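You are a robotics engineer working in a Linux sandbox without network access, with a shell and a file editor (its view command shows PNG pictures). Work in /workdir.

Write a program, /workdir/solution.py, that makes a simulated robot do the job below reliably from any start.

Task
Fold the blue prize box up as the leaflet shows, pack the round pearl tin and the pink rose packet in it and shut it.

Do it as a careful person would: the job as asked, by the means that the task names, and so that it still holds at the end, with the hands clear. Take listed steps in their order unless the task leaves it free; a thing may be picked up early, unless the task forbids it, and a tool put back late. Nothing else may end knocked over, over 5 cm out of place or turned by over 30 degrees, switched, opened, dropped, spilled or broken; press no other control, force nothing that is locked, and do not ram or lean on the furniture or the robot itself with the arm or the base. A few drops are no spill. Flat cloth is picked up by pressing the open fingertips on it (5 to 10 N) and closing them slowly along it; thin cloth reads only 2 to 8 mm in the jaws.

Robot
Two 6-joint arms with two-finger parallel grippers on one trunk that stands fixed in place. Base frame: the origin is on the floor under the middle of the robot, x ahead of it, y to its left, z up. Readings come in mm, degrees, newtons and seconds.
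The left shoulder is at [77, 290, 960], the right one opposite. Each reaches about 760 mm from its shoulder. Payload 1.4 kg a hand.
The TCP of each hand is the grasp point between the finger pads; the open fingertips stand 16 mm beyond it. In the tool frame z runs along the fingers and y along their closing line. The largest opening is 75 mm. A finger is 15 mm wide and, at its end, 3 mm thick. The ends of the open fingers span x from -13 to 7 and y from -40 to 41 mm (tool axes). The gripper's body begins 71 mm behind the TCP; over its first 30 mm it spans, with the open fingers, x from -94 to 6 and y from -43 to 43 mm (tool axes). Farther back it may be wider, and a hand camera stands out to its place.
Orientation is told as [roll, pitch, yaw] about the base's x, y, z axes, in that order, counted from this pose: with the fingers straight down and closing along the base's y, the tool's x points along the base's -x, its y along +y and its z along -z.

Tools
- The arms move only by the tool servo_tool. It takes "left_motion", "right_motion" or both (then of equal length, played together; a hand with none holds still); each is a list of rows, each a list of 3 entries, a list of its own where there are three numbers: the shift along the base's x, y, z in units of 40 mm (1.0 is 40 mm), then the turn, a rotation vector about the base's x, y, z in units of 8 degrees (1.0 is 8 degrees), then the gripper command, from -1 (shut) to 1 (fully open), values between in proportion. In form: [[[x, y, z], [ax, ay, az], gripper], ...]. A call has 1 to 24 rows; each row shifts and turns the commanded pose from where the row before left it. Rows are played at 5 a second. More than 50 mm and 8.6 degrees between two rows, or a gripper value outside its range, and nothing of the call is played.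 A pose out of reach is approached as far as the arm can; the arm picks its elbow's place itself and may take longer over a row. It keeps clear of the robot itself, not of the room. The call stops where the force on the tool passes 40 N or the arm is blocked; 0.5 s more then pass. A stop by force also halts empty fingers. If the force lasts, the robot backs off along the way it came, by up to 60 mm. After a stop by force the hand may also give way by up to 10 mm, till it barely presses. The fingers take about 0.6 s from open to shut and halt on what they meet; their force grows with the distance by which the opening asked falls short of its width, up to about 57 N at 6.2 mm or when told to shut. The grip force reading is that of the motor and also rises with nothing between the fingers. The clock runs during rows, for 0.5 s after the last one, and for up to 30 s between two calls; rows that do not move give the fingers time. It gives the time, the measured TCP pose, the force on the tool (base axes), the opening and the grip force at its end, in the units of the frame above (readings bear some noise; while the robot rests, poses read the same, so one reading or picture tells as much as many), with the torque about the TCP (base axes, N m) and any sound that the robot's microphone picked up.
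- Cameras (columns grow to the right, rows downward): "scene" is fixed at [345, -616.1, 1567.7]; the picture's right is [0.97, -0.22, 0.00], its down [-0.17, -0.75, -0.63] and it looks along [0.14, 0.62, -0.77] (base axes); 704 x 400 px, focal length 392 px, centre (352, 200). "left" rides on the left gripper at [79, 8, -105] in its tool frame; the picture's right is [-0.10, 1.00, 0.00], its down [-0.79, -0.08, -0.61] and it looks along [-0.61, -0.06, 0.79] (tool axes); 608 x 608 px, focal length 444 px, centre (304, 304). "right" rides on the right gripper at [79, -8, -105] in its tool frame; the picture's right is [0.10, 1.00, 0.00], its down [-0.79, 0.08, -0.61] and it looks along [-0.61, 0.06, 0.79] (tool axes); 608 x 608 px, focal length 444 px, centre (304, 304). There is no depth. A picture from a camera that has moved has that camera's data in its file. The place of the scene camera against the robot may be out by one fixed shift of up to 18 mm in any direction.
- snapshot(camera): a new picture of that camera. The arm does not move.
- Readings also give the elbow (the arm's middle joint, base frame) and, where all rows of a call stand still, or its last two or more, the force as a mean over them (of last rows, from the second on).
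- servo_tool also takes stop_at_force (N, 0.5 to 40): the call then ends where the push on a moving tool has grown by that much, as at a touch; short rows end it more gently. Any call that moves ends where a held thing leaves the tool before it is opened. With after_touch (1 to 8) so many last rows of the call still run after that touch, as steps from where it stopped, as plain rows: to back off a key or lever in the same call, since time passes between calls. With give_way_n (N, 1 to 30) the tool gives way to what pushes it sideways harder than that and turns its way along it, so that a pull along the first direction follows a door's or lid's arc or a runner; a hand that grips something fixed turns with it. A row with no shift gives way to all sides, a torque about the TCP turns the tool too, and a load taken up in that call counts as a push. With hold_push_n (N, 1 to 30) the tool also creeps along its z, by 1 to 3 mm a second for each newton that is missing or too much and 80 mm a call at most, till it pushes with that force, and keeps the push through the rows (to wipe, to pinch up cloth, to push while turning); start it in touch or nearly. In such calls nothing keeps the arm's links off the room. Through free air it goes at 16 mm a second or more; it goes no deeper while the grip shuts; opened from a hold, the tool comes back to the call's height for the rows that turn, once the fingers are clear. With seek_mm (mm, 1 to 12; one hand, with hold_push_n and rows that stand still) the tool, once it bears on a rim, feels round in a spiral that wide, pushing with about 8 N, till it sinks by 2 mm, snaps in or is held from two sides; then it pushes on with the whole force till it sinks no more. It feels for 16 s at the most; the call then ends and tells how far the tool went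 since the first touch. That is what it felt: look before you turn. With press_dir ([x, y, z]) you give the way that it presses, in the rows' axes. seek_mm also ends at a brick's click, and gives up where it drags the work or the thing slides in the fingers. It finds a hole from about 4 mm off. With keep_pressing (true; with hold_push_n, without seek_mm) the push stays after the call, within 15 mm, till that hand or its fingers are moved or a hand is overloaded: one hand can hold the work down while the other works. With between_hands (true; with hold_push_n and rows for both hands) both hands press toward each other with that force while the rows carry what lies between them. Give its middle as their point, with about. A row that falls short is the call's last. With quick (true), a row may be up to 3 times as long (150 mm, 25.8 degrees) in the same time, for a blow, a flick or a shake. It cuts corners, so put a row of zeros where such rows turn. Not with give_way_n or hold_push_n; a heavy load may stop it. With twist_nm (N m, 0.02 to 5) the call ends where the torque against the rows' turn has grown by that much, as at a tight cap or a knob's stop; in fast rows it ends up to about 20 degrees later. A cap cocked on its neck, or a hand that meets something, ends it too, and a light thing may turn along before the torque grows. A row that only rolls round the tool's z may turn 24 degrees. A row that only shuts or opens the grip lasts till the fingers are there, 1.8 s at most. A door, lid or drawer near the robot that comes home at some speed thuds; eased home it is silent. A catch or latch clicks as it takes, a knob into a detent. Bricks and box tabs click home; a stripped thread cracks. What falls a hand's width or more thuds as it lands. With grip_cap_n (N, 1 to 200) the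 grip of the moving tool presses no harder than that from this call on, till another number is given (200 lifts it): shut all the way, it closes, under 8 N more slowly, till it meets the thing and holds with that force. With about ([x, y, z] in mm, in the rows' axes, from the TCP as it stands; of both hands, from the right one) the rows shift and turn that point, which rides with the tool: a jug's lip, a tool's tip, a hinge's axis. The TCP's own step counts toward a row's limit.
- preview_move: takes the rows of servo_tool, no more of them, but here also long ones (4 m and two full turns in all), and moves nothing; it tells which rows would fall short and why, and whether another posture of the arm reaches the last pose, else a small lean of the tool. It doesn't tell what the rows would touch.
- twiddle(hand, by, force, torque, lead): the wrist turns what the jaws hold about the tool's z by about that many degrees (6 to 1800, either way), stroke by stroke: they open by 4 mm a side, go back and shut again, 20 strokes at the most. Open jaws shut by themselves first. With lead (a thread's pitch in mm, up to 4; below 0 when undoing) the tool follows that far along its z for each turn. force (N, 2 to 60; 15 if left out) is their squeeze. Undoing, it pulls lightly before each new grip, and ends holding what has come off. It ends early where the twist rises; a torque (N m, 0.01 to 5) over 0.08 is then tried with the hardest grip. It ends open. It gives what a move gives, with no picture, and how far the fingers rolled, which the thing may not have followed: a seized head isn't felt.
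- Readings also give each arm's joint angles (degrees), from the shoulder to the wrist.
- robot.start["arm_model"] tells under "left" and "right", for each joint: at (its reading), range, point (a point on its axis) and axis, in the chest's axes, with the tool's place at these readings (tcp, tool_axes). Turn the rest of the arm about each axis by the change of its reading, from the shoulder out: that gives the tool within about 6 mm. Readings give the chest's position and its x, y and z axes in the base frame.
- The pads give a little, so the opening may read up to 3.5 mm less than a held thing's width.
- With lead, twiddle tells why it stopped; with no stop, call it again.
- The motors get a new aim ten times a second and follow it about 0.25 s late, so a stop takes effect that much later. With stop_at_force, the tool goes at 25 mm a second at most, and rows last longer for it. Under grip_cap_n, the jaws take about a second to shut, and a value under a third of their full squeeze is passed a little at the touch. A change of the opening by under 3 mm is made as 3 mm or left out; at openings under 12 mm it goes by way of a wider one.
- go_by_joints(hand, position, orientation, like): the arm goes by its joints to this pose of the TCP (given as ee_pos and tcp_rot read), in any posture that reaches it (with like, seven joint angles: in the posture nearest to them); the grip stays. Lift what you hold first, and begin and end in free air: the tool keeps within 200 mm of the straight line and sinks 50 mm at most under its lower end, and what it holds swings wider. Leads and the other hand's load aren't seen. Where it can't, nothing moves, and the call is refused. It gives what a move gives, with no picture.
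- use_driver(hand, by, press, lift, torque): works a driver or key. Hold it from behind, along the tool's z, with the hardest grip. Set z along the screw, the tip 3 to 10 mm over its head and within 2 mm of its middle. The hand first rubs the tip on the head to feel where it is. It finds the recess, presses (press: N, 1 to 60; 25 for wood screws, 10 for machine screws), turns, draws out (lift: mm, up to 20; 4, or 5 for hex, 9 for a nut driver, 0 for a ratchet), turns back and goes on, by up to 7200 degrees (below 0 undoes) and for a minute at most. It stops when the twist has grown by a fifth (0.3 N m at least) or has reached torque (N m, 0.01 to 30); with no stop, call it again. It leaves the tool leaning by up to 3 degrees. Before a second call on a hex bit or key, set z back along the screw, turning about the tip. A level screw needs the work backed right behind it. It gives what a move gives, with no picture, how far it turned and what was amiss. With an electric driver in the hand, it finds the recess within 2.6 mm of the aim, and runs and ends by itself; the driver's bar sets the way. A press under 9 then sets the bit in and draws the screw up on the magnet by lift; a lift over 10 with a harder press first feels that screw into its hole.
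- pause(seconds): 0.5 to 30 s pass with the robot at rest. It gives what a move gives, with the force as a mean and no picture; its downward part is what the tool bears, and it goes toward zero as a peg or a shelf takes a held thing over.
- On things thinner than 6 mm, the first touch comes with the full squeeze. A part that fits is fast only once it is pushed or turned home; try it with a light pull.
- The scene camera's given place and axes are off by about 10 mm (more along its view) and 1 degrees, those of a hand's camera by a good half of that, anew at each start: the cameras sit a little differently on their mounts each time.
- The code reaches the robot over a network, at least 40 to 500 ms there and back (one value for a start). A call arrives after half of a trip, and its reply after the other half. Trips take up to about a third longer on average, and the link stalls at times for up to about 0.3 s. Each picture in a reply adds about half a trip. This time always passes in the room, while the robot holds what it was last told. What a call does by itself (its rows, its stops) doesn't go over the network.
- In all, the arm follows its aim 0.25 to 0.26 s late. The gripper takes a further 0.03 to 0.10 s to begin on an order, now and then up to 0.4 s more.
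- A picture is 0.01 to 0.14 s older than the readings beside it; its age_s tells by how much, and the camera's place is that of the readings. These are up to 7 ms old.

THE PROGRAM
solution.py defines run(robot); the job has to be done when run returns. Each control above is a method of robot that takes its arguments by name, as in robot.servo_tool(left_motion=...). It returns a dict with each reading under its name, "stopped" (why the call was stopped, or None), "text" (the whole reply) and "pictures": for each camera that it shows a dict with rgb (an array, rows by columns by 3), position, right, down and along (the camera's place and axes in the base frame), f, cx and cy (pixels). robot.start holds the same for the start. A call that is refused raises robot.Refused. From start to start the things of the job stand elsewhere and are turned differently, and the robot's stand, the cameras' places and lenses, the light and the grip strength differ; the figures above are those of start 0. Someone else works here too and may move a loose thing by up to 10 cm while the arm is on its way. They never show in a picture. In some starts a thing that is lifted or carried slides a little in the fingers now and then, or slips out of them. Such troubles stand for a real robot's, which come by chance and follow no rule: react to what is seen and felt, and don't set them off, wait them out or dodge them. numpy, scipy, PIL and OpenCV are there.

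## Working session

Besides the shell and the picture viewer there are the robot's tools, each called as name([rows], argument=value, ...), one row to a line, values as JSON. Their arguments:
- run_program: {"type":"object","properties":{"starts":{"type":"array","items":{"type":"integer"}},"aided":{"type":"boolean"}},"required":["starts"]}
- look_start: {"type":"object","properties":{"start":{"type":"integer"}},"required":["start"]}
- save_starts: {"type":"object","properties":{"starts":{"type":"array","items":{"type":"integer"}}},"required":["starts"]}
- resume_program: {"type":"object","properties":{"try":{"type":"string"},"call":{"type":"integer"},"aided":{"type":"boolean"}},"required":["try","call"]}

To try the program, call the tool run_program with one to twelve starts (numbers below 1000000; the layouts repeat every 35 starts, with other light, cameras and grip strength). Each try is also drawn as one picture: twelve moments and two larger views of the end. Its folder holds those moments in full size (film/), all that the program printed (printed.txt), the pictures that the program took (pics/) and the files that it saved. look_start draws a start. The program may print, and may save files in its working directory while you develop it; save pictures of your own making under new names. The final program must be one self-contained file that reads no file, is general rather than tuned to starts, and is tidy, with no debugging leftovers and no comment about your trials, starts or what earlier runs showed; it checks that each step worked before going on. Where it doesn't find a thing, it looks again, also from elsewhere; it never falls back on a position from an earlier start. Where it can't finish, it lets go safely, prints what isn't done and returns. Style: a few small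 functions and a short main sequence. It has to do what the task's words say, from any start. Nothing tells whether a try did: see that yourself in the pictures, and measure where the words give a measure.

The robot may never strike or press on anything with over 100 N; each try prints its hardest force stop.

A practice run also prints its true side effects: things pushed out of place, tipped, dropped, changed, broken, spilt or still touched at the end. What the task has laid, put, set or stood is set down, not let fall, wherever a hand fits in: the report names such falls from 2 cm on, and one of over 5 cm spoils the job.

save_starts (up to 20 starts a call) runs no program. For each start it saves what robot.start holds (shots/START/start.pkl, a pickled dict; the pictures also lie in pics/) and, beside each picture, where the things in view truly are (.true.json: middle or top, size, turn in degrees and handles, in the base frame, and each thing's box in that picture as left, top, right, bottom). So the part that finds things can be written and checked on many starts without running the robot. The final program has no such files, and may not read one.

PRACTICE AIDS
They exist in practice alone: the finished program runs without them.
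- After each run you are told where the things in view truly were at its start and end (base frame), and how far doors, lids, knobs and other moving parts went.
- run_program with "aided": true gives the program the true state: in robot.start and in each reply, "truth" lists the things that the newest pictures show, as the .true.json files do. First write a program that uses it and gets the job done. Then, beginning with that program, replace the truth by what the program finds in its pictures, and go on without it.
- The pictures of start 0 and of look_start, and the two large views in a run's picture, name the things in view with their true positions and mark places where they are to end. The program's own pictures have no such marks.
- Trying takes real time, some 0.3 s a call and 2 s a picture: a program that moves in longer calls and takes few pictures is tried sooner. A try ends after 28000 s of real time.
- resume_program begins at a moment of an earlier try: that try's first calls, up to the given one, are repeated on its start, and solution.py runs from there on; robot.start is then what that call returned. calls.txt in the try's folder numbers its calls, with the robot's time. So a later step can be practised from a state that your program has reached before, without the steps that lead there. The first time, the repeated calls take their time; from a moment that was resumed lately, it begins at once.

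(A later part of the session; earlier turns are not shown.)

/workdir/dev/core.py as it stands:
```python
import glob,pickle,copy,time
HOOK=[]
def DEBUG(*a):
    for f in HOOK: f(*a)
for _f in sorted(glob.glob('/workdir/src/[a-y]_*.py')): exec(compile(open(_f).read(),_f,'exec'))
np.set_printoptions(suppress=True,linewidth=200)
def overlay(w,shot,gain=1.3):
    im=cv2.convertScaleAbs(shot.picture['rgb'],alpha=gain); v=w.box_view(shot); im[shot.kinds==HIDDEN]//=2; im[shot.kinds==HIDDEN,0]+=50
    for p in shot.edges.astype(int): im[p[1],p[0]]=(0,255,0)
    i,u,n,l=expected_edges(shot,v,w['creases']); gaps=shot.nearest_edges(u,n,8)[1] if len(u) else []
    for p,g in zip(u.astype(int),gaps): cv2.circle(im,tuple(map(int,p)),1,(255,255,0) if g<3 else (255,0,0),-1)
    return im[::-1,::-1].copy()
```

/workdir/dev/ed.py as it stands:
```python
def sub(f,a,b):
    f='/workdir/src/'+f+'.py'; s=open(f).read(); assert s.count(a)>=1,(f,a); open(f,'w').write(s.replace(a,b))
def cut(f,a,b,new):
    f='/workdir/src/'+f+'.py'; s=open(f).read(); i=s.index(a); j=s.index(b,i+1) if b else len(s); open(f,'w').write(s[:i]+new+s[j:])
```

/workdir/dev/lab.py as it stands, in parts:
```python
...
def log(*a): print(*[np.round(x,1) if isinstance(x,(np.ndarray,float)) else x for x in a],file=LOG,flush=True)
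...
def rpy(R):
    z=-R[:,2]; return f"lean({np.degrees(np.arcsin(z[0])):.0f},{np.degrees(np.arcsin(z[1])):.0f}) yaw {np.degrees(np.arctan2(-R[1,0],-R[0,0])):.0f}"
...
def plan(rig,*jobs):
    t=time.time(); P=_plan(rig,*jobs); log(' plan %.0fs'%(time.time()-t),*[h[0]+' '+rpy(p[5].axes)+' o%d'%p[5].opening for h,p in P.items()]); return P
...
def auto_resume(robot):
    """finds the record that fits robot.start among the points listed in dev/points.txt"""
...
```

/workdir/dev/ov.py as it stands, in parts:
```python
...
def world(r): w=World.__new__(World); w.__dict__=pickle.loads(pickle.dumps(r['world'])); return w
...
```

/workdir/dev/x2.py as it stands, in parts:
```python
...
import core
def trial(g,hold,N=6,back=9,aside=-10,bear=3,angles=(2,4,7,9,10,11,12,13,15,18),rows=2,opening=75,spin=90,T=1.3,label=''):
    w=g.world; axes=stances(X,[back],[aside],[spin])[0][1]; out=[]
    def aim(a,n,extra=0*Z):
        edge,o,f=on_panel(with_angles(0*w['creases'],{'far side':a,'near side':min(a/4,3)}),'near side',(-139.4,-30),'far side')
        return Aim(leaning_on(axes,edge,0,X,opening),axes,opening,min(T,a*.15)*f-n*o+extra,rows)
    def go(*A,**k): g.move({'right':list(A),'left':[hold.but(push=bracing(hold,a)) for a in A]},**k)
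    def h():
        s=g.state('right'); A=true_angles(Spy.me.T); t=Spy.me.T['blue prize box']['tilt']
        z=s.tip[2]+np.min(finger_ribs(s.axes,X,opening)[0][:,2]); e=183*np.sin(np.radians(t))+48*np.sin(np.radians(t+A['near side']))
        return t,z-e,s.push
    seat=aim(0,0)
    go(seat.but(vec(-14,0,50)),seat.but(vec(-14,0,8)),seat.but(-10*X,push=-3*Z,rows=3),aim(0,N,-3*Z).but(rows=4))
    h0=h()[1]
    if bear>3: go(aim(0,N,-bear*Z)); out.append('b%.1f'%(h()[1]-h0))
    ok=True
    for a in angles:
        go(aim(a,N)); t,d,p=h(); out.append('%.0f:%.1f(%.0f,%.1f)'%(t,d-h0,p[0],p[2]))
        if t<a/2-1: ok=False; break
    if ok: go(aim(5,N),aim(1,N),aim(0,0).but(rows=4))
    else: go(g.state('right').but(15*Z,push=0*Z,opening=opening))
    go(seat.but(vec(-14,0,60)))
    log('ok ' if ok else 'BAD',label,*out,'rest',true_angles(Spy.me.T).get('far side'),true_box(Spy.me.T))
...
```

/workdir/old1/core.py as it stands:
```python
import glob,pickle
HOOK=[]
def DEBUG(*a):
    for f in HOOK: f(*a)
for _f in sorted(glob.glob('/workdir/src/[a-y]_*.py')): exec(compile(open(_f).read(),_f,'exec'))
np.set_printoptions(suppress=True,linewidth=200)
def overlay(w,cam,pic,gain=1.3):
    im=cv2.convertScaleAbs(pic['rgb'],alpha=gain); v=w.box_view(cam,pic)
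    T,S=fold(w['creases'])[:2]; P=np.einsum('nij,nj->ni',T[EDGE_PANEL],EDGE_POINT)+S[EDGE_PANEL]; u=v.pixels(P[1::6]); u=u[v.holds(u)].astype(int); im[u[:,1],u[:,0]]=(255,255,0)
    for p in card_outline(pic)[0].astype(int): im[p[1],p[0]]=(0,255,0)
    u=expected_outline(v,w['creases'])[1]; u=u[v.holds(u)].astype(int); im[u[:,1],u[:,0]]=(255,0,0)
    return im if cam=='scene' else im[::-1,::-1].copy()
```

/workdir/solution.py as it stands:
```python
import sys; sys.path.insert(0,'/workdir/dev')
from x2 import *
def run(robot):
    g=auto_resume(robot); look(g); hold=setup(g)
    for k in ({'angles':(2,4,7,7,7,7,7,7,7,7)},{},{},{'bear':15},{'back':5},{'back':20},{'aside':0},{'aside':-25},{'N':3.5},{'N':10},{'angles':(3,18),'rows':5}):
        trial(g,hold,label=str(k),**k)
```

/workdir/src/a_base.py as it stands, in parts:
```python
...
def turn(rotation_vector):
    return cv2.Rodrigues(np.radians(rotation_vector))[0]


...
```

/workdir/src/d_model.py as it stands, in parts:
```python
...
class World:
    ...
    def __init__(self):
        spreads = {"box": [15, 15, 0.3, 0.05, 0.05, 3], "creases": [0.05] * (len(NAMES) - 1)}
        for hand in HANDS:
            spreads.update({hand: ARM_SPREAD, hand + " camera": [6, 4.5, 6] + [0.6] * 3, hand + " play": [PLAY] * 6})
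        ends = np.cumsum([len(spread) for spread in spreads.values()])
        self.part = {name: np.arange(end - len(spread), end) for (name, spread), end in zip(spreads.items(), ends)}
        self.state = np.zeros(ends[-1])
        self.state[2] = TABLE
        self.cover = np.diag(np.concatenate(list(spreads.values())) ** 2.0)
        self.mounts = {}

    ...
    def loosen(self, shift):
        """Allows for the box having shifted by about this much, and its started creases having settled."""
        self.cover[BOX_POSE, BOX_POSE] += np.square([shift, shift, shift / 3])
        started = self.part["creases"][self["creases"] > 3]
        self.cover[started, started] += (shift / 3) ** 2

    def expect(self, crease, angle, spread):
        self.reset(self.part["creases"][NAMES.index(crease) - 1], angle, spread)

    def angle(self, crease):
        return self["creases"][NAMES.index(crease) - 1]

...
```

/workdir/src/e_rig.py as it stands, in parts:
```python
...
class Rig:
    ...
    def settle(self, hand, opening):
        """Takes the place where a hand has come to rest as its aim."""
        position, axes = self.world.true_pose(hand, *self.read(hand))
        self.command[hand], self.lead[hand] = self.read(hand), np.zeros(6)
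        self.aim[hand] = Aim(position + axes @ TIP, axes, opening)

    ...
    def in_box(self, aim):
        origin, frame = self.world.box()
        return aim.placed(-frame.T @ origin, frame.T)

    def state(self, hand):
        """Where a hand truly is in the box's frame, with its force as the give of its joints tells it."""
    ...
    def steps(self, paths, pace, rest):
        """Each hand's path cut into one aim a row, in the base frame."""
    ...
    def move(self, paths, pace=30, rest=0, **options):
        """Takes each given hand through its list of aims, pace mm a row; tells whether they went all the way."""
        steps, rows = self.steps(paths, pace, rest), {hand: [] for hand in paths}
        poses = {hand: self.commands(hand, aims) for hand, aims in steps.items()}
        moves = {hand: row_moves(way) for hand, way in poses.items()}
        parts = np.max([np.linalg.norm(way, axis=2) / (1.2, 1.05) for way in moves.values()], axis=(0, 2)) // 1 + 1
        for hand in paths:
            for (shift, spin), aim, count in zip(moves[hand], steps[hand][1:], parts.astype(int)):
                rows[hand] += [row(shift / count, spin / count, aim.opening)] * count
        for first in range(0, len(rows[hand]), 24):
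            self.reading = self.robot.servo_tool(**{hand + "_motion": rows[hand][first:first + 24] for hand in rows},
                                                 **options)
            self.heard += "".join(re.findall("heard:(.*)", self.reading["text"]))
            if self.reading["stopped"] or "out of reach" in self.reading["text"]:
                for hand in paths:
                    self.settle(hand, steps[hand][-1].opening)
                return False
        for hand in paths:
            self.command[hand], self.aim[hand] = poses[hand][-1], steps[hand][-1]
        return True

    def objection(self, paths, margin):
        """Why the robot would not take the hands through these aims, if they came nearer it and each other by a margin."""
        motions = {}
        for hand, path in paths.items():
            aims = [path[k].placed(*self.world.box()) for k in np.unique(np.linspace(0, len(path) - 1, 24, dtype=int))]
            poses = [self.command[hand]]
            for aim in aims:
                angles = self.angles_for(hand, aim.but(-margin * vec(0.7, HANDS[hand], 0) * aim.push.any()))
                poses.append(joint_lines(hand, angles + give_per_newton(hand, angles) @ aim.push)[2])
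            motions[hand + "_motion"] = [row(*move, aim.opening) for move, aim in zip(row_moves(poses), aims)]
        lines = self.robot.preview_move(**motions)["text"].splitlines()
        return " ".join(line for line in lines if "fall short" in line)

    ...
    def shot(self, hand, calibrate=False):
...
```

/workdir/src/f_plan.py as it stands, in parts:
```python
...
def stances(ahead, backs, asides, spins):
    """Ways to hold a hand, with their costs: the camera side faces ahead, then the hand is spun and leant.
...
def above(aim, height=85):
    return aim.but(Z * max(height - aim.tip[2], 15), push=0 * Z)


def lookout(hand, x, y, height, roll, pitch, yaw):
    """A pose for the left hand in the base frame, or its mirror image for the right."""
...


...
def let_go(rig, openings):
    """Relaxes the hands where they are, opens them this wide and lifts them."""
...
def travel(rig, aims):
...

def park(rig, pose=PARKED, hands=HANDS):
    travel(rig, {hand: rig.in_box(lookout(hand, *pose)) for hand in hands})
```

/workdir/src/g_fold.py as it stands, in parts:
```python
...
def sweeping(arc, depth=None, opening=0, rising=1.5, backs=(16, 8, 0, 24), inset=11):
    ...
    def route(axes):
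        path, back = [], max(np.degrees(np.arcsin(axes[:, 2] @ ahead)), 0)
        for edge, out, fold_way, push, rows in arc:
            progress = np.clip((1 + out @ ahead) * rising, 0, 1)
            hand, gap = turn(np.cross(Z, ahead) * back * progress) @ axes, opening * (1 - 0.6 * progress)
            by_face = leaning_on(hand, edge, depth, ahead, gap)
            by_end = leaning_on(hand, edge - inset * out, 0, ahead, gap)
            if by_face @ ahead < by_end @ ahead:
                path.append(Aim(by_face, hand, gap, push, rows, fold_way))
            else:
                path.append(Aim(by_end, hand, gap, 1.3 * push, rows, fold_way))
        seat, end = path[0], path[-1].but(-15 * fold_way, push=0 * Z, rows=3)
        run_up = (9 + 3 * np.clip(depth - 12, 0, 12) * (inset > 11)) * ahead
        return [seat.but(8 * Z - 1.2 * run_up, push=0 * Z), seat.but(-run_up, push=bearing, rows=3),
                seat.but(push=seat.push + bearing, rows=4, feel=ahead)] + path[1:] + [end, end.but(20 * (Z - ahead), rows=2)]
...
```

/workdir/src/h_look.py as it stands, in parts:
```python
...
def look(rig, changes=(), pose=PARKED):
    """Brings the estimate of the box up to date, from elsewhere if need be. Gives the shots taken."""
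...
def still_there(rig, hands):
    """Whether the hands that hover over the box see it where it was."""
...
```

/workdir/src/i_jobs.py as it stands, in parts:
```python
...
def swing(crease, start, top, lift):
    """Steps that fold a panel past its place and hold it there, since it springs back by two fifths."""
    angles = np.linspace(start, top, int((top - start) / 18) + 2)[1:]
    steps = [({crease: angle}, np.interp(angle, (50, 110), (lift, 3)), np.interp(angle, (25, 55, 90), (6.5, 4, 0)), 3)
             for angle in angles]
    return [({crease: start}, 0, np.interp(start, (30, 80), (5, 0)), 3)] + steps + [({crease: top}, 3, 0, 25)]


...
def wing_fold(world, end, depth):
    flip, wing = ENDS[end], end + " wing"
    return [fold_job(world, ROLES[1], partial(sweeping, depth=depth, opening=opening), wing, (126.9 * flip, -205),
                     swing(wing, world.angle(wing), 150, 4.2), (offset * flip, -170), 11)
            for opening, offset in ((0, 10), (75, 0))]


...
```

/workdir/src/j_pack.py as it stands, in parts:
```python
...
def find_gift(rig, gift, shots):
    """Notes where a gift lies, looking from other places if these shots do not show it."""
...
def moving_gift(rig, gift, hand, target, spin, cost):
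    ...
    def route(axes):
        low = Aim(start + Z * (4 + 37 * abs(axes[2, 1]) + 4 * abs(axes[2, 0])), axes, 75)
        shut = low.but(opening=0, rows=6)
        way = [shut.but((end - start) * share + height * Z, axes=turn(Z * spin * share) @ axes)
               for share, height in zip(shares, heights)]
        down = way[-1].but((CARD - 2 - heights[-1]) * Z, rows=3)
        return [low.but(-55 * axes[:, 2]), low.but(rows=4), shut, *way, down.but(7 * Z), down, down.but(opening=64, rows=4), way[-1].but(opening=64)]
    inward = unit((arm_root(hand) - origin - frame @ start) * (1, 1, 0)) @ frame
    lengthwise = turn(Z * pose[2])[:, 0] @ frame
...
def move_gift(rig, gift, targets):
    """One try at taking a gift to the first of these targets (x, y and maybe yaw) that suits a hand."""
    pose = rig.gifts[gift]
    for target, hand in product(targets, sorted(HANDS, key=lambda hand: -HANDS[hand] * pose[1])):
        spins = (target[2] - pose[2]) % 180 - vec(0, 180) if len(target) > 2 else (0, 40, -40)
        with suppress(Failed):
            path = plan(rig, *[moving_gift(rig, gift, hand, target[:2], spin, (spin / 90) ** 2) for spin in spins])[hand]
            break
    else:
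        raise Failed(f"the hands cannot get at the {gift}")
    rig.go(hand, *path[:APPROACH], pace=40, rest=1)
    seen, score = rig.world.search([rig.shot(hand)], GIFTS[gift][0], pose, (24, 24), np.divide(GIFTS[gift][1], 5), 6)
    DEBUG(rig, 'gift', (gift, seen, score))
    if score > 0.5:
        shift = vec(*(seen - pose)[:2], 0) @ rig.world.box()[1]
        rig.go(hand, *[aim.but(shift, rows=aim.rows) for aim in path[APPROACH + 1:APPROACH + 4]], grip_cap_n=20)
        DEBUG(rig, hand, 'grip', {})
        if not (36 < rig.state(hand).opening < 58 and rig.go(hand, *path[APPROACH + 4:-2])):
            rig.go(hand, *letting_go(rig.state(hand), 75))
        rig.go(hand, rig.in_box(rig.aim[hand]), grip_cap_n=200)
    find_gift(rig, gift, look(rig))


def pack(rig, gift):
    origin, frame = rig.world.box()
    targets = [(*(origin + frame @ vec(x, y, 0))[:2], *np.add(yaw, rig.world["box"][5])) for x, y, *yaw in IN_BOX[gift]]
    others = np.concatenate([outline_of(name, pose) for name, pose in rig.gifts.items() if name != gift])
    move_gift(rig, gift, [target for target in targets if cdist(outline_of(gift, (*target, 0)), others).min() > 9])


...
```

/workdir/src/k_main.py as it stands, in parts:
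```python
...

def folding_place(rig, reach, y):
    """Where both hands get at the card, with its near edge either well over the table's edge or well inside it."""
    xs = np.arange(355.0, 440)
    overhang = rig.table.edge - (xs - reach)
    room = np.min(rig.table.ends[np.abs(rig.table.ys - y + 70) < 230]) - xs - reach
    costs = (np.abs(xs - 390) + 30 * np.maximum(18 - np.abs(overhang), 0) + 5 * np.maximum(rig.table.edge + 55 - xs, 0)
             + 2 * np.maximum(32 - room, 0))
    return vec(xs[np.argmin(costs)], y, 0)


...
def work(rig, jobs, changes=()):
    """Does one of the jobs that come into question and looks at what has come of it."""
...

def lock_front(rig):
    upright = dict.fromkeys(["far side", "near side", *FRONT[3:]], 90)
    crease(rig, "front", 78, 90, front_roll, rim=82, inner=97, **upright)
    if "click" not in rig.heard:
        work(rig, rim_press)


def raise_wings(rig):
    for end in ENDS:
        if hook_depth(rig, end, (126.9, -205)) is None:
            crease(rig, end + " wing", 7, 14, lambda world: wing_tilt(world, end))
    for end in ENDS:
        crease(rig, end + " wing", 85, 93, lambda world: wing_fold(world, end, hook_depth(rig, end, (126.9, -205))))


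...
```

```bash
cd /workdir; cat runs/071*/log.txt
```

```text
resume 0.8 070_start5 39
look 42 0.98 (389,8,-2) e(4,-15,-2.2)
   ? right: row 14, 15, 16, 17, 18, 19 (row 14: the other arm
 plan 3s r lean(-9,-10) yaw 92 o74 l lean(-0,30) yaw -0 o0
 glance 47 0.99 1833 (-1.2,1.6,-0.9) (2.9,-0.9,-0.7)
   ! 50 ['right hand OOR: row 15 (row 15: joint 6 at its end (1 is at the shoulder); short by 2.0 mm and 3.0 degrees)']
   ! 51 ['right hand OOR: row 1 (row 1: joint 6 at its end (1 is at the shoulder); short by 9.0 mm and 6.0 degrees)']
   ! 52 ['right hand OOR: row 1 (row 1: joint 6 at its end (1 is at the shoulder); short by 8.0 mm and 6.0 degrees)']
   F 53 left [-6.  4. 30.]
   ! 54 ['right hand OOR: row 1 (row 1: joint 6 at its end (1 is at the shoulder); short by 4.0 mm and 6.0 degrees)', 'stopped in row 1 (left hand): the arm was blocked (hand on something outside); the commanded pose is now the measured one']
BAD {'angles': (2, 4, 7, 7, 7, 7, 7, 7, 7, 7)} 0:0.1(0,0.0) 0:0.5(0,0.0) rest 0.0 [385.  22.   0.]
   ! 55 ['right hand OOR: row 1 (row 1: joint 6 at its end (1 is at the shoulder); short by 6.0 mm and 6.0 degrees)']
   ! 56 ['right hand OOR: row 1 (row 1: joint 6 at its end (1 is at the shoulder); short by 9.0 mm and 6.0 degrees)']
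   ! 57 ['right hand OOR: row 1 (row 1: joint 6 at its end (1 is at the shoulder); short by 9.0 mm and 6.0 degrees)']
   ! 59 ['right hand OOR: row 1 (row 1: joint 6 at its end (1 is at the shoulder); short by 7.0 mm and 6.0 degrees)']
BAD {} 0:-0.0(0,0.0) 0:0.1(0,0.0) rest 0.0 [385.  22.   0.]
   ! 60 ['right hand OOR: row 1 (row 1: joint 6 at its end (1 is at the shoulder); short by 8.0 mm and 6.0 degrees)']
   ! 61 ['right hand OOR: row 1 (row 1: joint 6 at its end (1 is at the shoulder); short by 9.0 mm and 6.0 degrees)']
   ! 62 ['right hand OOR: row 1 (row 1: joint 6 at its end (1 is at the shoulder); short by 9.0 mm and 6.0 degrees)']
   ! 63 ['stopped in row 4 (left hand): the arm was blocked (hand on something outside); the commanded pose is now the measured one']
   ! 64 ['right hand OOR: row 1 (row 1: joint 6 at its end (1 is at the shoulder); short by 7.0 mm and 6.0 degrees)']
BAD {} 0:0.5(0,0.0) 0:0.6(0,0.0) rest 0.1 [385.  22.   0.]
   ! 65 ['right hand OOR: row 1 (row 1: joint 6 at its end (1 is at the shoulder); short by 8.0 mm and 6.0 degrees)']
   ! 66 ['right hand OOR: row 1 (row 1: joint 6 at its end (1 is at the shoulder); short by 13.0 mm and 6.0 degrees)']
   ! 67 ['right hand OOR: row 1 (row 1: joint 6 at its end (1 is at the shoulder); short by 10.0 mm and 6.0 degrees)']
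   ! 68 ['right hand OOR: row 1 (row 1: joint 6 at its end (1 is at the shoulder); short by 10.0 mm and 6.0 degrees)']
   ! 70 ['right hand OOR: row 1 (row 1: joint 6 at its end (1 is at the shoulder); short by 10.0 mm and 6.0 degrees)']
BAD {'bear': 15} b-0.0 0:-0.1(0,0.0) 0:-0.4(0,0.0) rest 0.1 [385.  22.   0.]
   ! 71 ['right hand OOR: row 1 (row 1: joint 6 at its end (1 is at the shoulder); short by 7.0 mm and 6.0 degrees)']
   ! 72 ['right hand OOR: row 1 (row 1: joint 6 at its end (1 is at the shoulder); short by 11.0 mm and 6.0 degrees)']
   ! 73 ['right hand OOR: row 1 (row 1: joint 6 at its end (1 is at the shoulder); short by 11.0 mm and 6.0 degrees)']
   ! 74 ['stopped in row 4 (left hand): the force on the tool passed its limit at 41 N (the readings are from after the stop); the commanded pose is now the measured one']
   ! 75 ['right hand OOR: row 1 (row 1: joint 6 at its end (1 is at the shoulder); short by 7.0 mm and 6.0 degrees)']
BAD {'back': 5} 0:0.2(0,0.0) 0:0.2(0,0.0) rest 0.2 [385.  22.   0.]
   ! 76 ['right hand OOR: row 1 (row 1: joint 6 at its end (1 is at the shoulder); short by 9.0 mm and 6.0 degrees)']
   ! 77 ['right hand OOR: row 1 (row 1: joint 6 at its end (1 is at the shoulder); short by 12.0 mm and 6.0 degrees)']
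   ! 78 ['right hand OOR: row 1 (row 1: joint 6 at its end (1 is at the shoulder); short by 11.0 mm and 6.0 degrees)']
   ! 80 ['right hand OOR: row 1 (row 1: joint 6 at its end (1 is at the shoulder); short by 12.0 mm and 6.0 degrees)']
BAD {'back': 20} 0:0.0(0,0.0) 0:-0.8(0,0.0) rest 0.2 [385.  22.   0.]
   ! 81 ['right hand OOR: row 1 (row 1: joint 6 at its end (1 is at the shoulder); short by 7.0 mm and 6.0 degrees)']
   ! 82 ['right hand OOR: row 1 (row 1: joint 6 at its end (1 is at the shoulder); short by 9.0 mm and 6.0 degrees)']
   ! 83 ['right hand OOR: row 1 (row 1: joint 6 at its end (1 is at the shoulder); short by 9.0 mm and 6.0 degrees)']
   ! 84 ['stopped in row 4 (left hand): the force on the tool passed its limit at 41 N (the readings are from after the stop); the commanded pose is now the measured one']
   ! 85 ['right hand OOR: row 1 (row 1: joint 6 at its end (1 is at the shoulder); short by 7.0 mm and 6.0 degrees)']
BAD {'aside': 0} 0:0.3(0,0.0) 0:0.1(0,0.0) rest 0.2 [388.  22.  -1.]
   ! 86 ['right hand OOR: row 1 (row 1: joint 6 at its end (1 is at the shoulder); short by 13.0 mm and 6.0 degrees)']
   ! 87 ['right hand OOR: row 1 (row 1: joint 6 at its end (1 is at the shoulder); short by 14.0 mm and 6.0 degrees)']
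   ! 88 ['right hand OOR: row 1 (row 1: joint 6 at its end (1 is at the shoulder); short by 14.0 mm and 6.0 degrees)']
   ! 90 ['right hand OOR: row 1 (row 1: joint 6 at its end (1 is at the shoulder); short by 15.0 mm and 6.0 degrees)']
BAD {'aside': -25} 0:-0.1(0,0.0) 0:-2.9(0,0.0) rest 0.2 [391.  23.  -1.]
   ! 91 ['right hand OOR: row 1 (row 1: joint 6 at its end (1 is at the shoulder); short by 9.0 mm and 6.0 degrees)']
   ! 92 ['right hand OOR: row 1 (row 1: joint 6 at its end (1 is at the shoulder); short by 14.0 mm and 6.0 degrees)']
   ! 93 ['right hand OOR: row 1 (row 1: joint 6 at its end (1 is at the shoulder); short by 13.0 mm and 6.0 degrees)']
   ! 94 ['stopped in row 4 (left hand): the force on the tool passed its limit at 40 N (the readings are from after the stop); the commanded pose is now the measured one']
   ! 95 ['right hand OOR: row 1 (row 1: joint 6 at its end (1 is at the shoulder); short by 9.0 mm and 6.0 degrees)']
BAD {'N': 3.5} 0:0.4(0,0.0) 0:0.6(0,0.0) rest 0.2 [391.  22.  -1.]
   ! 96 ['right hand OOR: row 1 (row 1: joint 6 at its end (1 is at the shoulder); short by 9.0 mm and 6.0 degrees)']
   ! 97 ['right hand OOR: row 1 (row 1: joint 6 at its end (1 is at the shoulder); short by 14.0 mm and 6.0 degrees)']
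   ! 98 ['right hand OOR: row 1 (row 1: joint 6 at its end (1 is at the shoulder); short by 14.0 mm and 6.0 degrees)']
   ! 100 ['right hand OOR: row 1 (row 1: joint 6 at its end (1 is at the shoulder); short by 13.0 mm and 6.0 degrees)']
BAD {'N': 10} 0:-0.2(0,0.0) 0:-2.9(0,0.0) rest 0.2 [396.  23.  -2.]
   ! 101 ['right hand OOR: row 1 (row 1: joint 6 at its end (1 is at the shoulder); short by 10.0 mm and 6.0 degrees)']
   ! 102 ['right hand OOR: row 1 (row 1: joint 6 at its end (1 is at the shoulder); short by 13.0 mm and 6.0 degrees)']
   ! 103 ['stopped in row 4 (left hand): the force on the tool passed its limit at 41 N (the readings are from after the stop); the commanded pose is now the measured one']
   ! 104 ['right hand OOR: row 1 (row 1: joint 6 at its end (1 is at the shoulder); short by 10.0 mm and 6.0 degrees)']
BAD {'angles': (3, 18), 'rows': 5} 0:0.3(0,0.0) rest 0.2 [398.  23.  -2.]
```

```bash
cd /workdir/dev; python - <<'EOF'
from ed import *
cut('e_rig','        for first in range(0, len(rows[hand]), 24):','    def objection','''        for hand in paths:
            self.aim[hand] = steps[hand][-1]
        return all(self.play({hand: rows[hand][first:first + 24] for hand in rows}, **options)
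                   for first in range(0, len(rows[hand]), 24))

    def play(self, rows, **options):
        """One call of the servo tool, keeping track of the commanded poses; tells whether all rows were played."""
        self.reading = self.robot.servo_tool(**{hand + "_motion": rows[hand] for hand in rows}, **options)
        self.heard += "".join(re.findall("heard:(.*)", self.reading["text"]))
        short = [int(number) for number in re.findall(r"out of reach.*?row (\\d+)", self.reading["text"])]
        for hand in rows:
            position, axes = self.command[hand]
            for shift, spin, _ in rows[hand][:min(short, default=None)]:
                position, axes = position + 40 * vec(*shift), turn(8 * vec(*spin)) @ axes
            if short or self.reading["stopped"]:
                self.settle(hand, self.aim[hand].opening)
            if not self.reading["stopped"]:
                self.command[hand] = position, axes
        return not (short or self.reading["stopped"])

''')
sub('f_plan','''    travel(rig, {hand: rig.in_box(lookout(hand, *pose)) for hand in hands})
''','''    travel(rig, {hand: rig.in_box(lookout(hand, *pose)) for hand in HANDS})
    for hand in HANDS:
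        if np.linalg.norm(rig.state(hand).push) > 2:
            DEBUG(rig, 'step', 'RESYNC %s %s' % (hand, rig.state(hand).push.round(1)))
            rig.settle(hand, 75)
''')
sub('f_plan','def park(rig, pose=PARKED, hands=HANDS):','def park(rig, pose=PARKED):\n    """Takes both hands to a lookout. One that seems to push there has lost track of its commanded pose."""')
EOF
sed -i 's/spin=90/spin=-90/' x2.py
```

```text
(no output)
```

resume_program(try="070_start5", call=39, aided=true)

```text
start 5: the program ran to its end; ended at 204 s after 82 calls; force stops 1, the hardest at 40 N; side effects: prize box is still touched; prize box left side is still touched; picture: runs/072_start5/film.png
truly, at the start (base frame, mm): blue prize box middle [317.0, -15.0, 751.0], turned 176.0 degrees; round pearl tin middle [344.0, 264.0, 760.0], turned -54.0 degrees; blue prize box inside top [317.0, -17.0, 753.0], turned 176.0 degrees; blue prize box wall top middle [327.0, 117.0, 751.0], turned to -0.0 degrees (shut 90.0, open 0.0); blue prize box front wall middle [325.0, 90.0, 751.0], turned to -0.0 degrees (shut 90.0, open 0.0); blue prize box inner wall middle [329.0, 144.0, 751.0], turned to 0.0 degrees (shut 90.0, open 0.0); blue prize box right front ear middle [210.0, 100.0, 751.0], turned to -0.0 degrees (shut 90.0, open 0.0); blue prize box back wall middle [309.0, -121.0, 751.0], turned to -0.0 degrees (shut 90.0, open 0.0); blue prize box lid middle [302.0, -221.0, 751.0], turned to 0.0 degrees (shut 90.0, open 0.0); blue prize box left front ear middle [441.0, 83.0, 751.0], turned to -0.0 degrees (shut 90.0, open 0.0); blue prize box left back ear middle [424.0, -129.0, 751.0], turned to 0.0 degrees (shut 90.0, open 0.0); blue prize box right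 back ear middle [194.0, -112.0, 751.0], turned to 0.0 degrees (shut 90.0, open 0.0); blue prize box right side middle [202.0, -7.0, 751.0], turned to 0.0 degrees (shut 90.0, open 0.0); blue prize box left lid wing middle [406.0, -232.0, 751.0], turned to 0.0 degrees (shut 90.0, open 0.0); blue prize box right lid wing middle [196.0, -216.0, 751.0], turned to 0.0 degrees (shut 90.0, open 0.0); blue prize box left side middle [433.0, -24.0, 751.0], turned to 0.0 degrees (shut 90.0, open 0.0)
truly, at the end (base frame, mm): blue prize box middle [386.0, 19.0, 751.0], turned -178.0 degrees; round pearl tin middle [334.0, 304.0, 760.0], turned -53.0 degrees; blue prize box inside top [386.0, 18.0, 753.0], turned -178.0 degrees; pink rose packet middle [536.0, -349.0, 760.0], turned -42.0 degrees; blue prize box left side middle [502.0, 23.0, 751.0], turned to -0.0 degrees (shut 90.0, open 0.0); blue prize box right side middle [271.0, 15.0, 752.0], turned to -0.0 degrees (shut 90.0, open 0.0); blue prize box left front ear middle [498.0, 131.0, 752.0], turned to 0.5 degrees (shut 90.0, open 0.0); blue prize box right back ear middle [275.0, -90.0, 752.0], turned to 0.0 degrees (shut 90.0, open 0.0); blue prize box front wall middle [383.0, 125.0, 752.0], turned to 0.5 degrees (shut 90.0, open 0.0); blue prize box left back ear middle [505.0, -82.0, 752.0], turned to 0.1 degrees (shut 90.0, open 0.0); blue prize box right front ear middle [267.0, 123.0, 752.0], turned to 0.4 degrees (shut 90.0, open 0.0); blue prize box wall top middle [382.0, 152.0, 752.0], turned to 0.4 degrees (shut 90.0, open 0.0); blue prize box back wall middle [390.0, -86.0, 752.0], turned to 0.0 degrees (shut 90.0, open 0.0); blue prize box inner wall middle [381.0, 179.0, 752.0], turned to -0.0 degrees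 (shut 90.0, open 0.0); box leaflet middle [660.0, 28.0, 883.0], turned -83.0 degrees; blue prize box lid middle [393.0, -187.0, 752.0], turned to -0.0 degrees (shut 90.0, open 0.0)
truly, parts that move: blue prize box wall top turns from 90 (shut) to 0 (open) degrees: -0 at the start, -0 to 0.5 on the way, 0.4 at the end; blue prize box front wall turns from 90 (shut) to 0 (open) degrees: -0 at the start, -0 to 0.7 on the way, 0.5 at the end; blue prize box inner wall turns from 90 (shut) to 0 (open) degrees: 0 at the start, 0 to 0 on the way, -0 at the end; blue prize box right front ear turns from 90 (shut) to 0 (open) degrees: -0 at the start, -0.1 to 0.6 on the way, 0.4 at the end; blue prize box back wall turns from 90 (shut) to 0 (open) degrees: -0 at the start, -0 to 2.6 on the way, 0 at the end; blue prize box lid turns from 90 (shut) to 0 (open) degrees: 0 at the start, -0.6 to 0.4 on the way, -0 at the end; blue prize box left front ear turns from 90 (shut) to 0 (open) degrees: -0 at the start, -0 to 0.5 on the way, 0.5 at the end; blue prize box left back ear turns from 90 (shut) to 0 (open) degrees: 0 at the start, 0 to 0.1 on the way, 0.1 at the end
```

```bash
cd /workdir; head -30 runs/072*/log.txt | cut -c1-260
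```

```text
resume 0.8 070_start5 39
look 42 0.98 (389,8,-2) e(4,-15,-2.1)
   ? right: row 14, 15, 16, 17, 18, 19 (row 14: the other arm
 plan 3s r lean(-9,-10) yaw 92 o74 l lean(-0,30) yaw -0 o0
 glance 47 0.99 1845 (-1.3,1.7,-0.8) (2.8,-0.6,-0.7)
   ! 53 ['right hand OOR: row 1 (row 1: the arm would meet the other arm; short by 3.0 mm and 0.0 degrees)']
ok  {'angles': (2, 4, 7, 7, 7, 7, 7, 7, 7, 7)} 2:-1.3(6,0.6) 4:-1.3(6,0.8) 4:1.5(6,3.0) 5:1.6(5,2.3) 5:1.6(5,2.3) 5:1.7(5,2.3) 5:1.7(5,2.3) 5:1.8(5,2.2) 5:1.8(5,2.2) 5:1.9(5,2.2) rest 0.0 [386.  22.   0.]
   ! 66 ['right hand OOR: row 2 (row 2: the arm would meet the other arm; short by 3.0 mm and 0.0 degrees)']
   ! 67 ['right hand OOR: row 5 (row 5: the arm would meet the other arm; short by 9.0 mm and 2.0 degrees)']
BAD {} 1:-1.6(5,2.8) 3:-0.9(5,2.6) 5:-0.3(5,4.6) 0:28.4(1,4.3) rest 0.0 [386.  22.   0.]
   ! 70 ['stopped in row 5 (right hand): the force on the tool passed its limit at 40 N (the readings are from after the stop); the commanded pose is now the measured one']
BAD {} 0:11.0(-0,0.5) 0:18.0(-0,0.7) rest 0.0 [386.  22.   0.]
   ! 79 ['right hand OOR: row 2 (row 2: the arm would meet the other arm; short by 7.0 mm and 0.0 degrees)']
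   ! 80 ['right hand OOR: row 5 (row 5: the arm would meet the other arm; short by 9.0 mm and 2.0 degrees)']
BAD {'bear': 15} b0.1 2:-0.7(6,1.4) 3:2.0(5,2.1) 5:-1.8(5,5.4) 6:-3.0(4,7.5) 0:30.6(1,3.3) rest 0.0 [386.  22.   0.]
BAD {'back': 5} 0:-0.1(5,3.4) 1:-0.4(4,5.2) 0:20.3(1,3.5) rest 0.0 [386.  22.   0.]
   ! 90 ["right hand OOR: row 4 (row 4: the arm would meet the robot's body; short by 18.0 mm and 1.0 degrees)"]
BAD {'back': 20} 0:-10.1(2,-0.6) 0:-1.4(3,-0.7) rest 0.0 [386.  22.   0.]
BAD {'aside': 0} 0:12.1(4,0.4) 0:25.4(3,-0.1) rest 0.0 [386.  22.   0.]
   ! 100 ['right hand OOR: row 4 (row 4: the arm would meet the other arm; short by 3.0 mm and 5.0 degrees)']
   ! 103 ['right hand OOR: row 2 (row 2: the arm would meet the other arm; short by 8.0 mm and 3.0 degrees)']
   ! 104 ['left hand OOR: row 4 (row 4: the arm would meet the other arm; short by 14.0 mm and 2.0 degrees)']
BAD {'aside': -25} 0:-44.1(-1,3.9) 0:-34.6(-1,4.1) rest 0.0 [386.  21.   0.]
BAD {'N': 3.5} 1:0.7(2,4.3) 0:16.3(0,3.6) rest 0.0 [387.  21.   1.]
   ! 113 ['right hand OOR: row 2 (row 2: the arm would meet the other arm; short by 5.0 mm and 0.0 degrees)']
   ! 114 ['left hand OOR: row 5 (row 5: the arm would meet the other arm; short by 4.0 mm and 1.0 degrees)']
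BAD {'N': 10} 1:0.6(8,4.9) 3:-0.4(7,5.0) 4:1.9(7,7.5) 0:32.9(-2,4.7) rest 0.0 [386.  19.   2.]
   ! 119 ['right hand OOR: row 3 (row 3: the arm would meet the other arm; short by 3.0 mm and 0.0 degrees)']
ok  {'angles': (3, 18), 'rows': 5} 1:0.1(4,6.6) 9:-1.7(3,7.5) rest -0.0 [386.  19.   2.]
```

```bash
cd /workdir/dev; python - <<'EOF'
from ed import *
sub('e_rig','short = [int(number) for','short = [int(number) - 1 for')
from lab import *
print(rpy(stances(X,[9],[10],[-90])[0][1]))
EOF
sed -i 's/aside=-10/aside=10/' x2.py; sed -i "s/{'back':20},{'aside':0},{'aside':-25}/{'back':14},{'aside':25}/" ../solution.py
```

```text
lean(-9,-10) yaw 92
```

resume_program(try="070_start5", call=39, aided=true)

```text
start 5: the program ran to its end; ended at 263 s after 126 calls; force stops 0; side effects: prize box left side is still touched; picture: runs/073_start5/film.png
truly, at the start (base frame, mm): blue prize box middle [317.0, -15.0, 751.0], turned 176.0 degrees; round pearl tin middle [344.0, 264.0, 760.0], turned -54.0 degrees; blue prize box inside top [317.0, -17.0, 753.0], turned 176.0 degrees; blue prize box wall top middle [327.0, 117.0, 751.0], turned to -0.0 degrees (shut 90.0, open 0.0); blue prize box front wall middle [325.0, 90.0, 751.0], turned to -0.0 degrees (shut 90.0, open 0.0); blue prize box inner wall middle [329.0, 144.0, 751.0], turned to 0.0 degrees (shut 90.0, open 0.0); blue prize box right front ear middle [210.0, 100.0, 751.0], turned to -0.0 degrees (shut 90.0, open 0.0); blue prize box back wall middle [309.0, -121.0, 751.0], turned to -0.0 degrees (shut 90.0, open 0.0); blue prize box lid middle [302.0, -221.0, 751.0], turned to 0.0 degrees (shut 90.0, open 0.0); blue prize box left front ear middle [441.0, 83.0, 751.0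], turned to -0.0 degrees (shut 90.0, open 0.0); blue prize box left back ear middle [424.0, -129.0, 751.0], turned to 0.0 degrees (shut 90.0, open 0.0); blue prize box right back ear middle [194.0, -112.0, 751.0], turned to 0.0 degrees (shut 90.0, open 0.0); blue prize box right side middle [202.0, -7.0, 751.0], turned to 0.0 degrees (shut 90.0, open 0.0); blue prize box left lid wing middle [406.0, -232.0, 751.0], turned to 0.0 degrees (shut 90.0, open 0.0); blue prize box right lid wing middle [196.0, -216.0, 751.0], turned to 0.0 degrees (shut 90.0, open 0.0); blue prize box left side middle [433.0, -24.0, 751.0], turned to 0.0 degrees (shut 90.0, open 0.0)
truly, at the end (base frame, mm): blue prize box middle [388.0, 20.0, 754.0], turned -179.0 degrees; round pearl tin middle [334.0, 304.0, 760.0], turned -53.0 degrees; blue prize box inside top [388.0, 18.0, 755.0], turned -179.0 degrees; pink rose packet middle [536.0, -349.0, 760.0], turned -42.0 degrees; blue prize box left side middle [504.0, 22.0, 751.0], turned to 1.5 degrees (shut 90.0, open 0.0); blue prize box right side middle [273.0, 17.0, 757.0], turned to 1.0 degrees (shut 90.0, open 0.0); blue prize box left front ear middle [501.0, 130.0, 752.0], turned to 0.2 degrees (shut 90.0, open 0.0); blue prize box right back ear middle [275.0, -88.0, 757.0], turned to 0.0 degrees (shut 90.0, open 0.0); blue prize box front wall middle [386.0, 126.0, 754.0], turned to 1.2 degrees (shut 90.0, open 0.0); blue prize box left back ear middle [506.0, -83.0, 752.0], turned to 0.1 degrees (shut 90.0, open 0.0); blue prize box wall top middle [385.0, 153.0, 755.0], turned to 0.4 degrees (shut 90.0, open 0.0); blue prize box right front ear middle [270.0, 125.0, 757.0], turned to 0.0 degrees (shut 90.0, open 0.0);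 blue prize box back wall middle [390.0, -86.0, 754.0], turned to 0.0 degrees (shut 90.0, open 0.0); blue prize box inner wall middle [385.0, 180.0, 756.0], turned to -0.0 degrees (shut 90.0, open 0.0); box leaflet middle [662.0, 27.0, 883.0], turned -83.0 degrees; blue prize box lid middle [393.0, -186.0, 754.0], turned to -0.1 degrees (shut 90.0, open 0.0)
truly, parts that move: blue prize box wall top turns from 90 (shut) to 0 (open) degrees: -0 at the start, -0 to 0.5 on the way, 0.4 at the end; blue prize box front wall turns from 90 (shut) to 0 (open) degrees: -0 at the start, -0 to 1.9 on the way, 1.2 at the end; blue prize box inner wall turns from 90 (shut) to 0 (open) degrees: 0 at the start, 0 to 0 on the way, -0 at the end; blue prize box right front ear turns from 90 (shut) to 0 (open) degrees: -0 at the start, -0 to 0.1 on the way, 0 at the end; blue prize box back wall turns from 90 (shut) to 0 (open) degrees: -0 at the start, -0 to 5.2 on the way, 0 at the end; blue prize box lid turns from 90 (shut) to 0 (open) degrees: 0 at the start, -0.1 to 1.8 on the way, -0.1 at the end; blue prize box left front ear turns from 90 (shut) to 0 (open) degrees: -0 at the start, -0 to 0.2 on the way, 0.2 at the end; blue prize box left back ear turns from 90 (shut) to 0 (open) degrees: 0 at the start, 0 to 0.1 on the way, 0.1 at the end
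```

```bash
cd /workdir; head -30 runs/073*/log.txt | cut -c1-260
```

```text
resume 0.8 070_start5 39
look 42 0.98 (389,8,-2) e(4,-15,-2.1)
   ? right: row 14, 15, 16, 17, 18, 19 (row 14: the other arm
 plan 3s r lean(-9,-10) yaw 92 o74 l lean(-0,30) yaw -0 o0
 glance 47 0.99 1862 (-1.3,1.7,-0.7) (2.7,-0.6,-0.6)
ok  {'angles': (2, 4, 7, 7, 7, 7, 7, 7, 7, 7)} 1:1.7(6,1.8) 3:2.0(6,1.4) 7:-1.6(6,1.3) 7:-1.7(6,1.4) 7:-1.7(6,1.4) 7:-1.6(6,1.3) 7:-1.6(6,1.3) 7:-1.6(6,1.3) 7:-1.5(6,1.3) 7:-1.5(6,1.2) rest 0.0 [386.  22.   0.]
ok  {} 2:-1.5(5,1.2) 4:-1.7(5,1.5) 6:2.1(5,1.8) 9:-1.8(5,1.4) 9:2.0(5,1.2) 10:0.9(5,1.7) 11:0.8(5,1.7) 12:0.3(5,1.5) 14:0.2(5,1.4) 17:-0.7(5,1.1) rest 0.0 [386.  22.   0.]
ok  {} 1:2.7(5,1.2) 4:-1.3(5,1.6) 7:-0.4(5,1.4) 9:-0.2(5,1.2) 10:-0.7(5,1.1) 11:-0.9(5,1.4) 12:-0.6(5,0.8) 12:1.7(5,1.3) 14:1.1(5,1.2) 17:0.4(5,0.8) rest 0.0 [386.  22.   0.]
ok  {'bear': 15} b0.3 1:1.9(5,2.4) 3:1.8(5,2.5) 7:-0.3(5,1.9) 9:0.1(5,1.6) 10:-0.6(5,1.7) 11:-1.1(5,1.8) 12:-0.7(5,0.9) 12:1.6(5,1.4) 14:1.5(5,0.7) 17:1.8(5,0.3) rest 0.1 [386.  21.   0.]
ok  {'back': 5} 1:1.1(5,2.0) 4:-1.6(5,1.5) 7:-0.2(5,1.0) 9:-0.2(5,1.1) 10:-0.4(5,0.9) 11:-1.5(5,1.1) 12:-1.5(5,1.0) 13:0.2(5,0.1) 14:1.9(5,0.8) 17:0.6(5,0.6) rest 0.2 [386.  21.   0.]
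ok  {'back': 14} 2:-1.8(5,1.2) 4:-2.1(5,1.6) 7:-1.3(5,1.5) 9:-0.4(5,1.3) 10:0.4(5,0.4) 11:-1.6(5,1.0) 12:-0.9(5,0.4) 13:-1.9(5,0.6) 15:-2.2(5,0.3) 17:0.0(5,0.0) rest 0.4 [386.  21.   1.]
ok  {'aside': 25} 1:-0.4(5,2.1) 3:0.7(5,1.4) 7:-1.9(5,0.7) 9:-1.4(5,0.6) 10:-1.7(5,0.7) 11:-1.2(5,-0.0) 11:1.5(5,0.8) 12:1.0(5,0.7) 14:0.7(5,0.6) 17:0.6(5,-0.3) rest 0.3 [387.  21.   1.]
BAD {'N': 3.5} 2:-0.7(3,0.8) 4:-0.7(3,1.2) 1:30.7(1,-0.4) rest 1.2 [387.  21.   1.]
ok  {'N': 10} 2:0.6(8,2.0) 5:-1.2(9,0.7) 8:-0.1(9,0.3) 10:-0.9(8,0.7) 11:-0.6(8,0.1) 12:0.4(9,-0.8) 13:-1.2(8,-0.3) 14:-1.7(8,-0.5) 15:1.0(8,-0.3) 18:-0.7(8,-0.3) rest 1.3 [388.  20.   1.]
ok  {'angles': (3, 18), 'rows': 5} 4:-0.3(5,0.8) 19:-2.3(4,1.2) rest 1.5 [388.  20.   1.]
```

```bash
cd /workdir/dev; python - <<'EOF'
from ed import *
sub('g_fold','opening * (1 - 0.6 * progress)','opening * np.interp(progress, (0.7, 1), (1, 0.4))')
sub('i_jobs','np.interp(angle, (50, 110), (lift, 3))','np.interp(angle, (50, 100, 150), (lift, 3.2, 4))')
sub('i_jobs','+ steps + [({crease: top}, 3, 0, 25)]','+ steps + [(*steps[-1][:3], 25)]')
sub('i_jobs','world.angle(wing), 150, 4.2','world.angle(wing), 153, 4.6')
sub('d_model','self.mounts = {}','self.mounts, self.locked = {}, []')
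sub('d_model','self.part["creases"][self["creases"] > 3]','self.part["creases"][(self["creases"] > 3) & ~np.isin(NAMES[1:], self.locked)]')
sub('d_model','''    def angle(self, crease):''','''    def lock(self, angles):
        for crease, angle in angles.items():
            self.expect(crease, angle, 0.05)
            self.locked.append(crease)

    def angle(self, crease):''')
cut('k_main','def lock_front(rig):','def raise_wings','''def lock_front(rig):
    crease(rig, "front", 78, 90, front_roll, **TRAY)
    rig.world.lock(TRAY)
    if "click" not in rig.heard:
        work(rig, rim_press)


''')
sub('k_main','\n\n\ndef folding_place','''
TRAY = {"front": 89.5, "rim": 81, "inner": 98, "far side": 90, "near side": 90, "far front ear": 90, "near front ear": 90}


def folding_place''')
sub('j_pack','''        return [low.but(-55 * axes[:, 2]), low.but(rows=4), shut, *way, down.but(7 * Z), down, down.but(opening=64, rows=4), way[-1].but(opening=64)]''','''        return [low.but(-55 * axes[:, 2]), low.but(rows=4), shut, *way, down.but(7 * Z), down, down.but(opening=64, rows=4),
                way[-1].but(opening=64), above(way[-1].but(opening=64), np.max(card[:, 2]) + 5)]''')
cut('j_pack','''        if not (36 < rig.state''','def pack(','''        if not (36 < rig.state(hand).opening < 58 and rig.go(hand, *path[APPROACH + 4:-2])):
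            let_go(rig, {hand: 75})
    rig.go(hand, above(rig.in_box(rig.aim[hand]), path[-1].tip[2]), grip_cap_n=200)
    find_gift(rig, gift, [rig.shot(hand), *look(rig)])


''')
EOF
cat >> lab.py <<'EOF'
_resume=resume
def resume(*a):
    g=_resume(*a); g.world.__dict__.setdefault('locked',[]); g.__dict__.setdefault('heard','')
    if g.world.angle('front')>78: g.world.lock(TRAY)
    return g
EOF
echo "070_start5 331" >> points.txt
cat > ../solution.py <<'EOF'
import sys; sys.path.insert(0,'/workdir/dev')
from lab import *
def run(robot):
    g=auto_resume(robot); look(g)
    P=plan(g,*wing_fold(g.world,'near',None)); g.move({h:p[:4] for h,p in P.items()},pace=40,rest=1); still_there(g,P)
    for k in range(4,9):
        g.move({h:p[k:k+1] for h,p in P.items()},pace=40); s=g.state('right'); a=P['right'][k]
        log(k,a.tip,a.push,'is',s.tip,s.push,rpy(s.axes),g.reading['right_wrist_force'])
        if k in(6,7): g.robot.snapshot(camera='right'); g.robot.snapshot(camera='scene')
    let_go(g,{'left':0,'right':75}); look(g)
    g.world.expect('far wing',90,.1)
    play(g,STEPS[5:])
EOF
```

```text
(no output)
```

resume_program(try="070_start5", call=331, aided=true)

```text
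start 5: the program ran to its end; ended at 1212 s after 264 calls; force stops 0; side effects: none; picture: runs/074_start5/film.png
truly, at the start (base frame, mm): blue prize box middle [317.0, -15.0, 751.0], turned 176.0 degrees; round pearl tin middle [344.0, 264.0, 760.0], turned -54.0 degrees; blue prize box inside top [317.0, -17.0, 753.0], turned 176.0 degrees; blue prize box wall top middle [327.0, 117.0, 751.0], turned to -0.0 degrees (shut 90.0, open 0.0); blue prize box front wall middle [325.0, 90.0, 751.0], turned to -0.0 degrees (shut 90.0, open 0.0); blue prize box inner wall middle [329.0, 144.0, 751.0], turned to 0.0 degrees (shut 90.0, open 0.0); blue prize box right front ear middle [210.0, 100.0, 751.0], turned to -0.0 degrees (shut 90.0, open 0.0); blue prize box back wall middle [309.0, -121.0, 751.0], turned to -0.0 degrees (shut 90.0, open 0.0); blue prize box lid middle [302.0, -221.0, 751.0], turned to 0.0 degrees (shut 90.0, open 0.0); blue prize box left front ear middle [441.0, 83.0, 751.0], turned to -0.0 degrees (shut 90.0, open 0.0); blue prize box left back ear middle [424.0, -129.0, 751.0], turned to 0.0 degrees (shut 90.0, open 0.0); blue prize box right back ear middle [194.0, -112.0, 751.0], turned to 0.0 degrees (shut 90.0, open 0.0); blue prize box right side middle [202.0, -7.0, 751.0], turned to 0.0 degrees (shut 90.0, open 0.0); blue prize box left lid wing middle [406.0, -232.0, 751.0], turned to 0.0 degrees (shut 90.0, open 0.0); blue prize box right lid wing middle [196.0, -216.0, 751.0], turned to 0.0 degrees (shut 90.0, open 0.0); blue prize box left side middle [433.0, -24.0, 751.0], turned to 0.0 degrees (shut 90.0, open 0.0)
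truly, at the end (base frame, mm): blue prize box middle [387.0, 163.0, 751.0], turned -179.0 degrees; round pearl tin middle [429.0, 205.0, 763.0], turned -54.0 degrees; blue prize box inside top [387.0, 161.0, 753.0], turned -179.0 degrees; pink rose packet middle [361.0, 139.0, 763.0], turned -1.0 degrees; blue prize box wall top middle [385.0, 242.0, 800.0], turned to 80.5 degrees (shut 90.0, open 0.0); blue prize box front wall middle [385.0, 245.0, 776.0], turned to 89.5 degrees (shut 90.0, open 0.0); blue prize box inner wall middle [385.0, 238.0, 777.0], turned to 98.6 degrees (shut 90.0, open 0.0); blue prize box right side middle [295.0, 161.0, 776.0], turned to 89.1 degrees (shut 90.0, open 0.0); blue prize box left side middle [479.0, 165.0, 776.0], turned to 88.6 degrees (shut 90.0, open 0.0); blue prize box lid flap middle [390.0, 5.0, 943.0], turned to 63.3 degrees (shut 90.0, open 0.0); blue prize box right lid wing middle [302.0, 34.0, 867.0], turned to 88.9 degrees (shut 90.0, open 0.0); blue prize box right back ear middle [323.0, 83.0, 776.0], turned to 89.5 degrees (shut 90.0, open 0.0); blue prize box lid middle [390.0, 20.0, 858.0], turned to 21.4 degrees (shut 90.0, open 0.0); blue prize box left back ear middle [453.0, 85.0, 776.0], turned to 86.5 degrees (shut 90.0, open 0.0); blue prize box back wall middle [389.0, 65.0, 769.0], turned to 46.8 degrees (shut 90.0, open 0.0); blue prize box left lid wing middle [481.0, 38.0, 867.0], turned to 75.4 degrees (shut 90.0, open 0.0)
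truly, parts that move: blue prize box wall top turns from 90 (shut) to 0 (open) degrees: -0 at the start, -0 to 98.3 on the way, 80.5 at the end; blue prize box front wall turns from 90 (shut) to 0 (open) degrees: -0 at the start, -0 to 90.8 on the way, 89.5 at the end; blue prize box inner wall turns from 90 (shut) to 0 (open) degrees: 0 at the start, 0 to 107.5 on the way, 98.6 at the end; blue prize box right front ear turns from 90 (shut) to 0 (open) degrees: -0 at the start, -1 to 157.5 on the way, 89.6 at the end; blue prize box back wall turns from 90 (shut) to 0 (open) degrees: -0 at the start, -2.5 to 90.9 on the way, 46.8 at the end; blue prize box lid turns from 90 (shut) to 0 (open) degrees: 0 at the start, -1.1 to 41.9 on the way, 21.4 at the end; blue prize box left front ear turns from 90 (shut) to 0 (open) degrees: -0 at the start, -1 to 150.5 on the way, 89.6 at the end; blue prize box left back ear turns from 90 (shut) to 0 (open) degrees: 0 at the start, -0.9 to 149 on the way, 86.5 at the end
```

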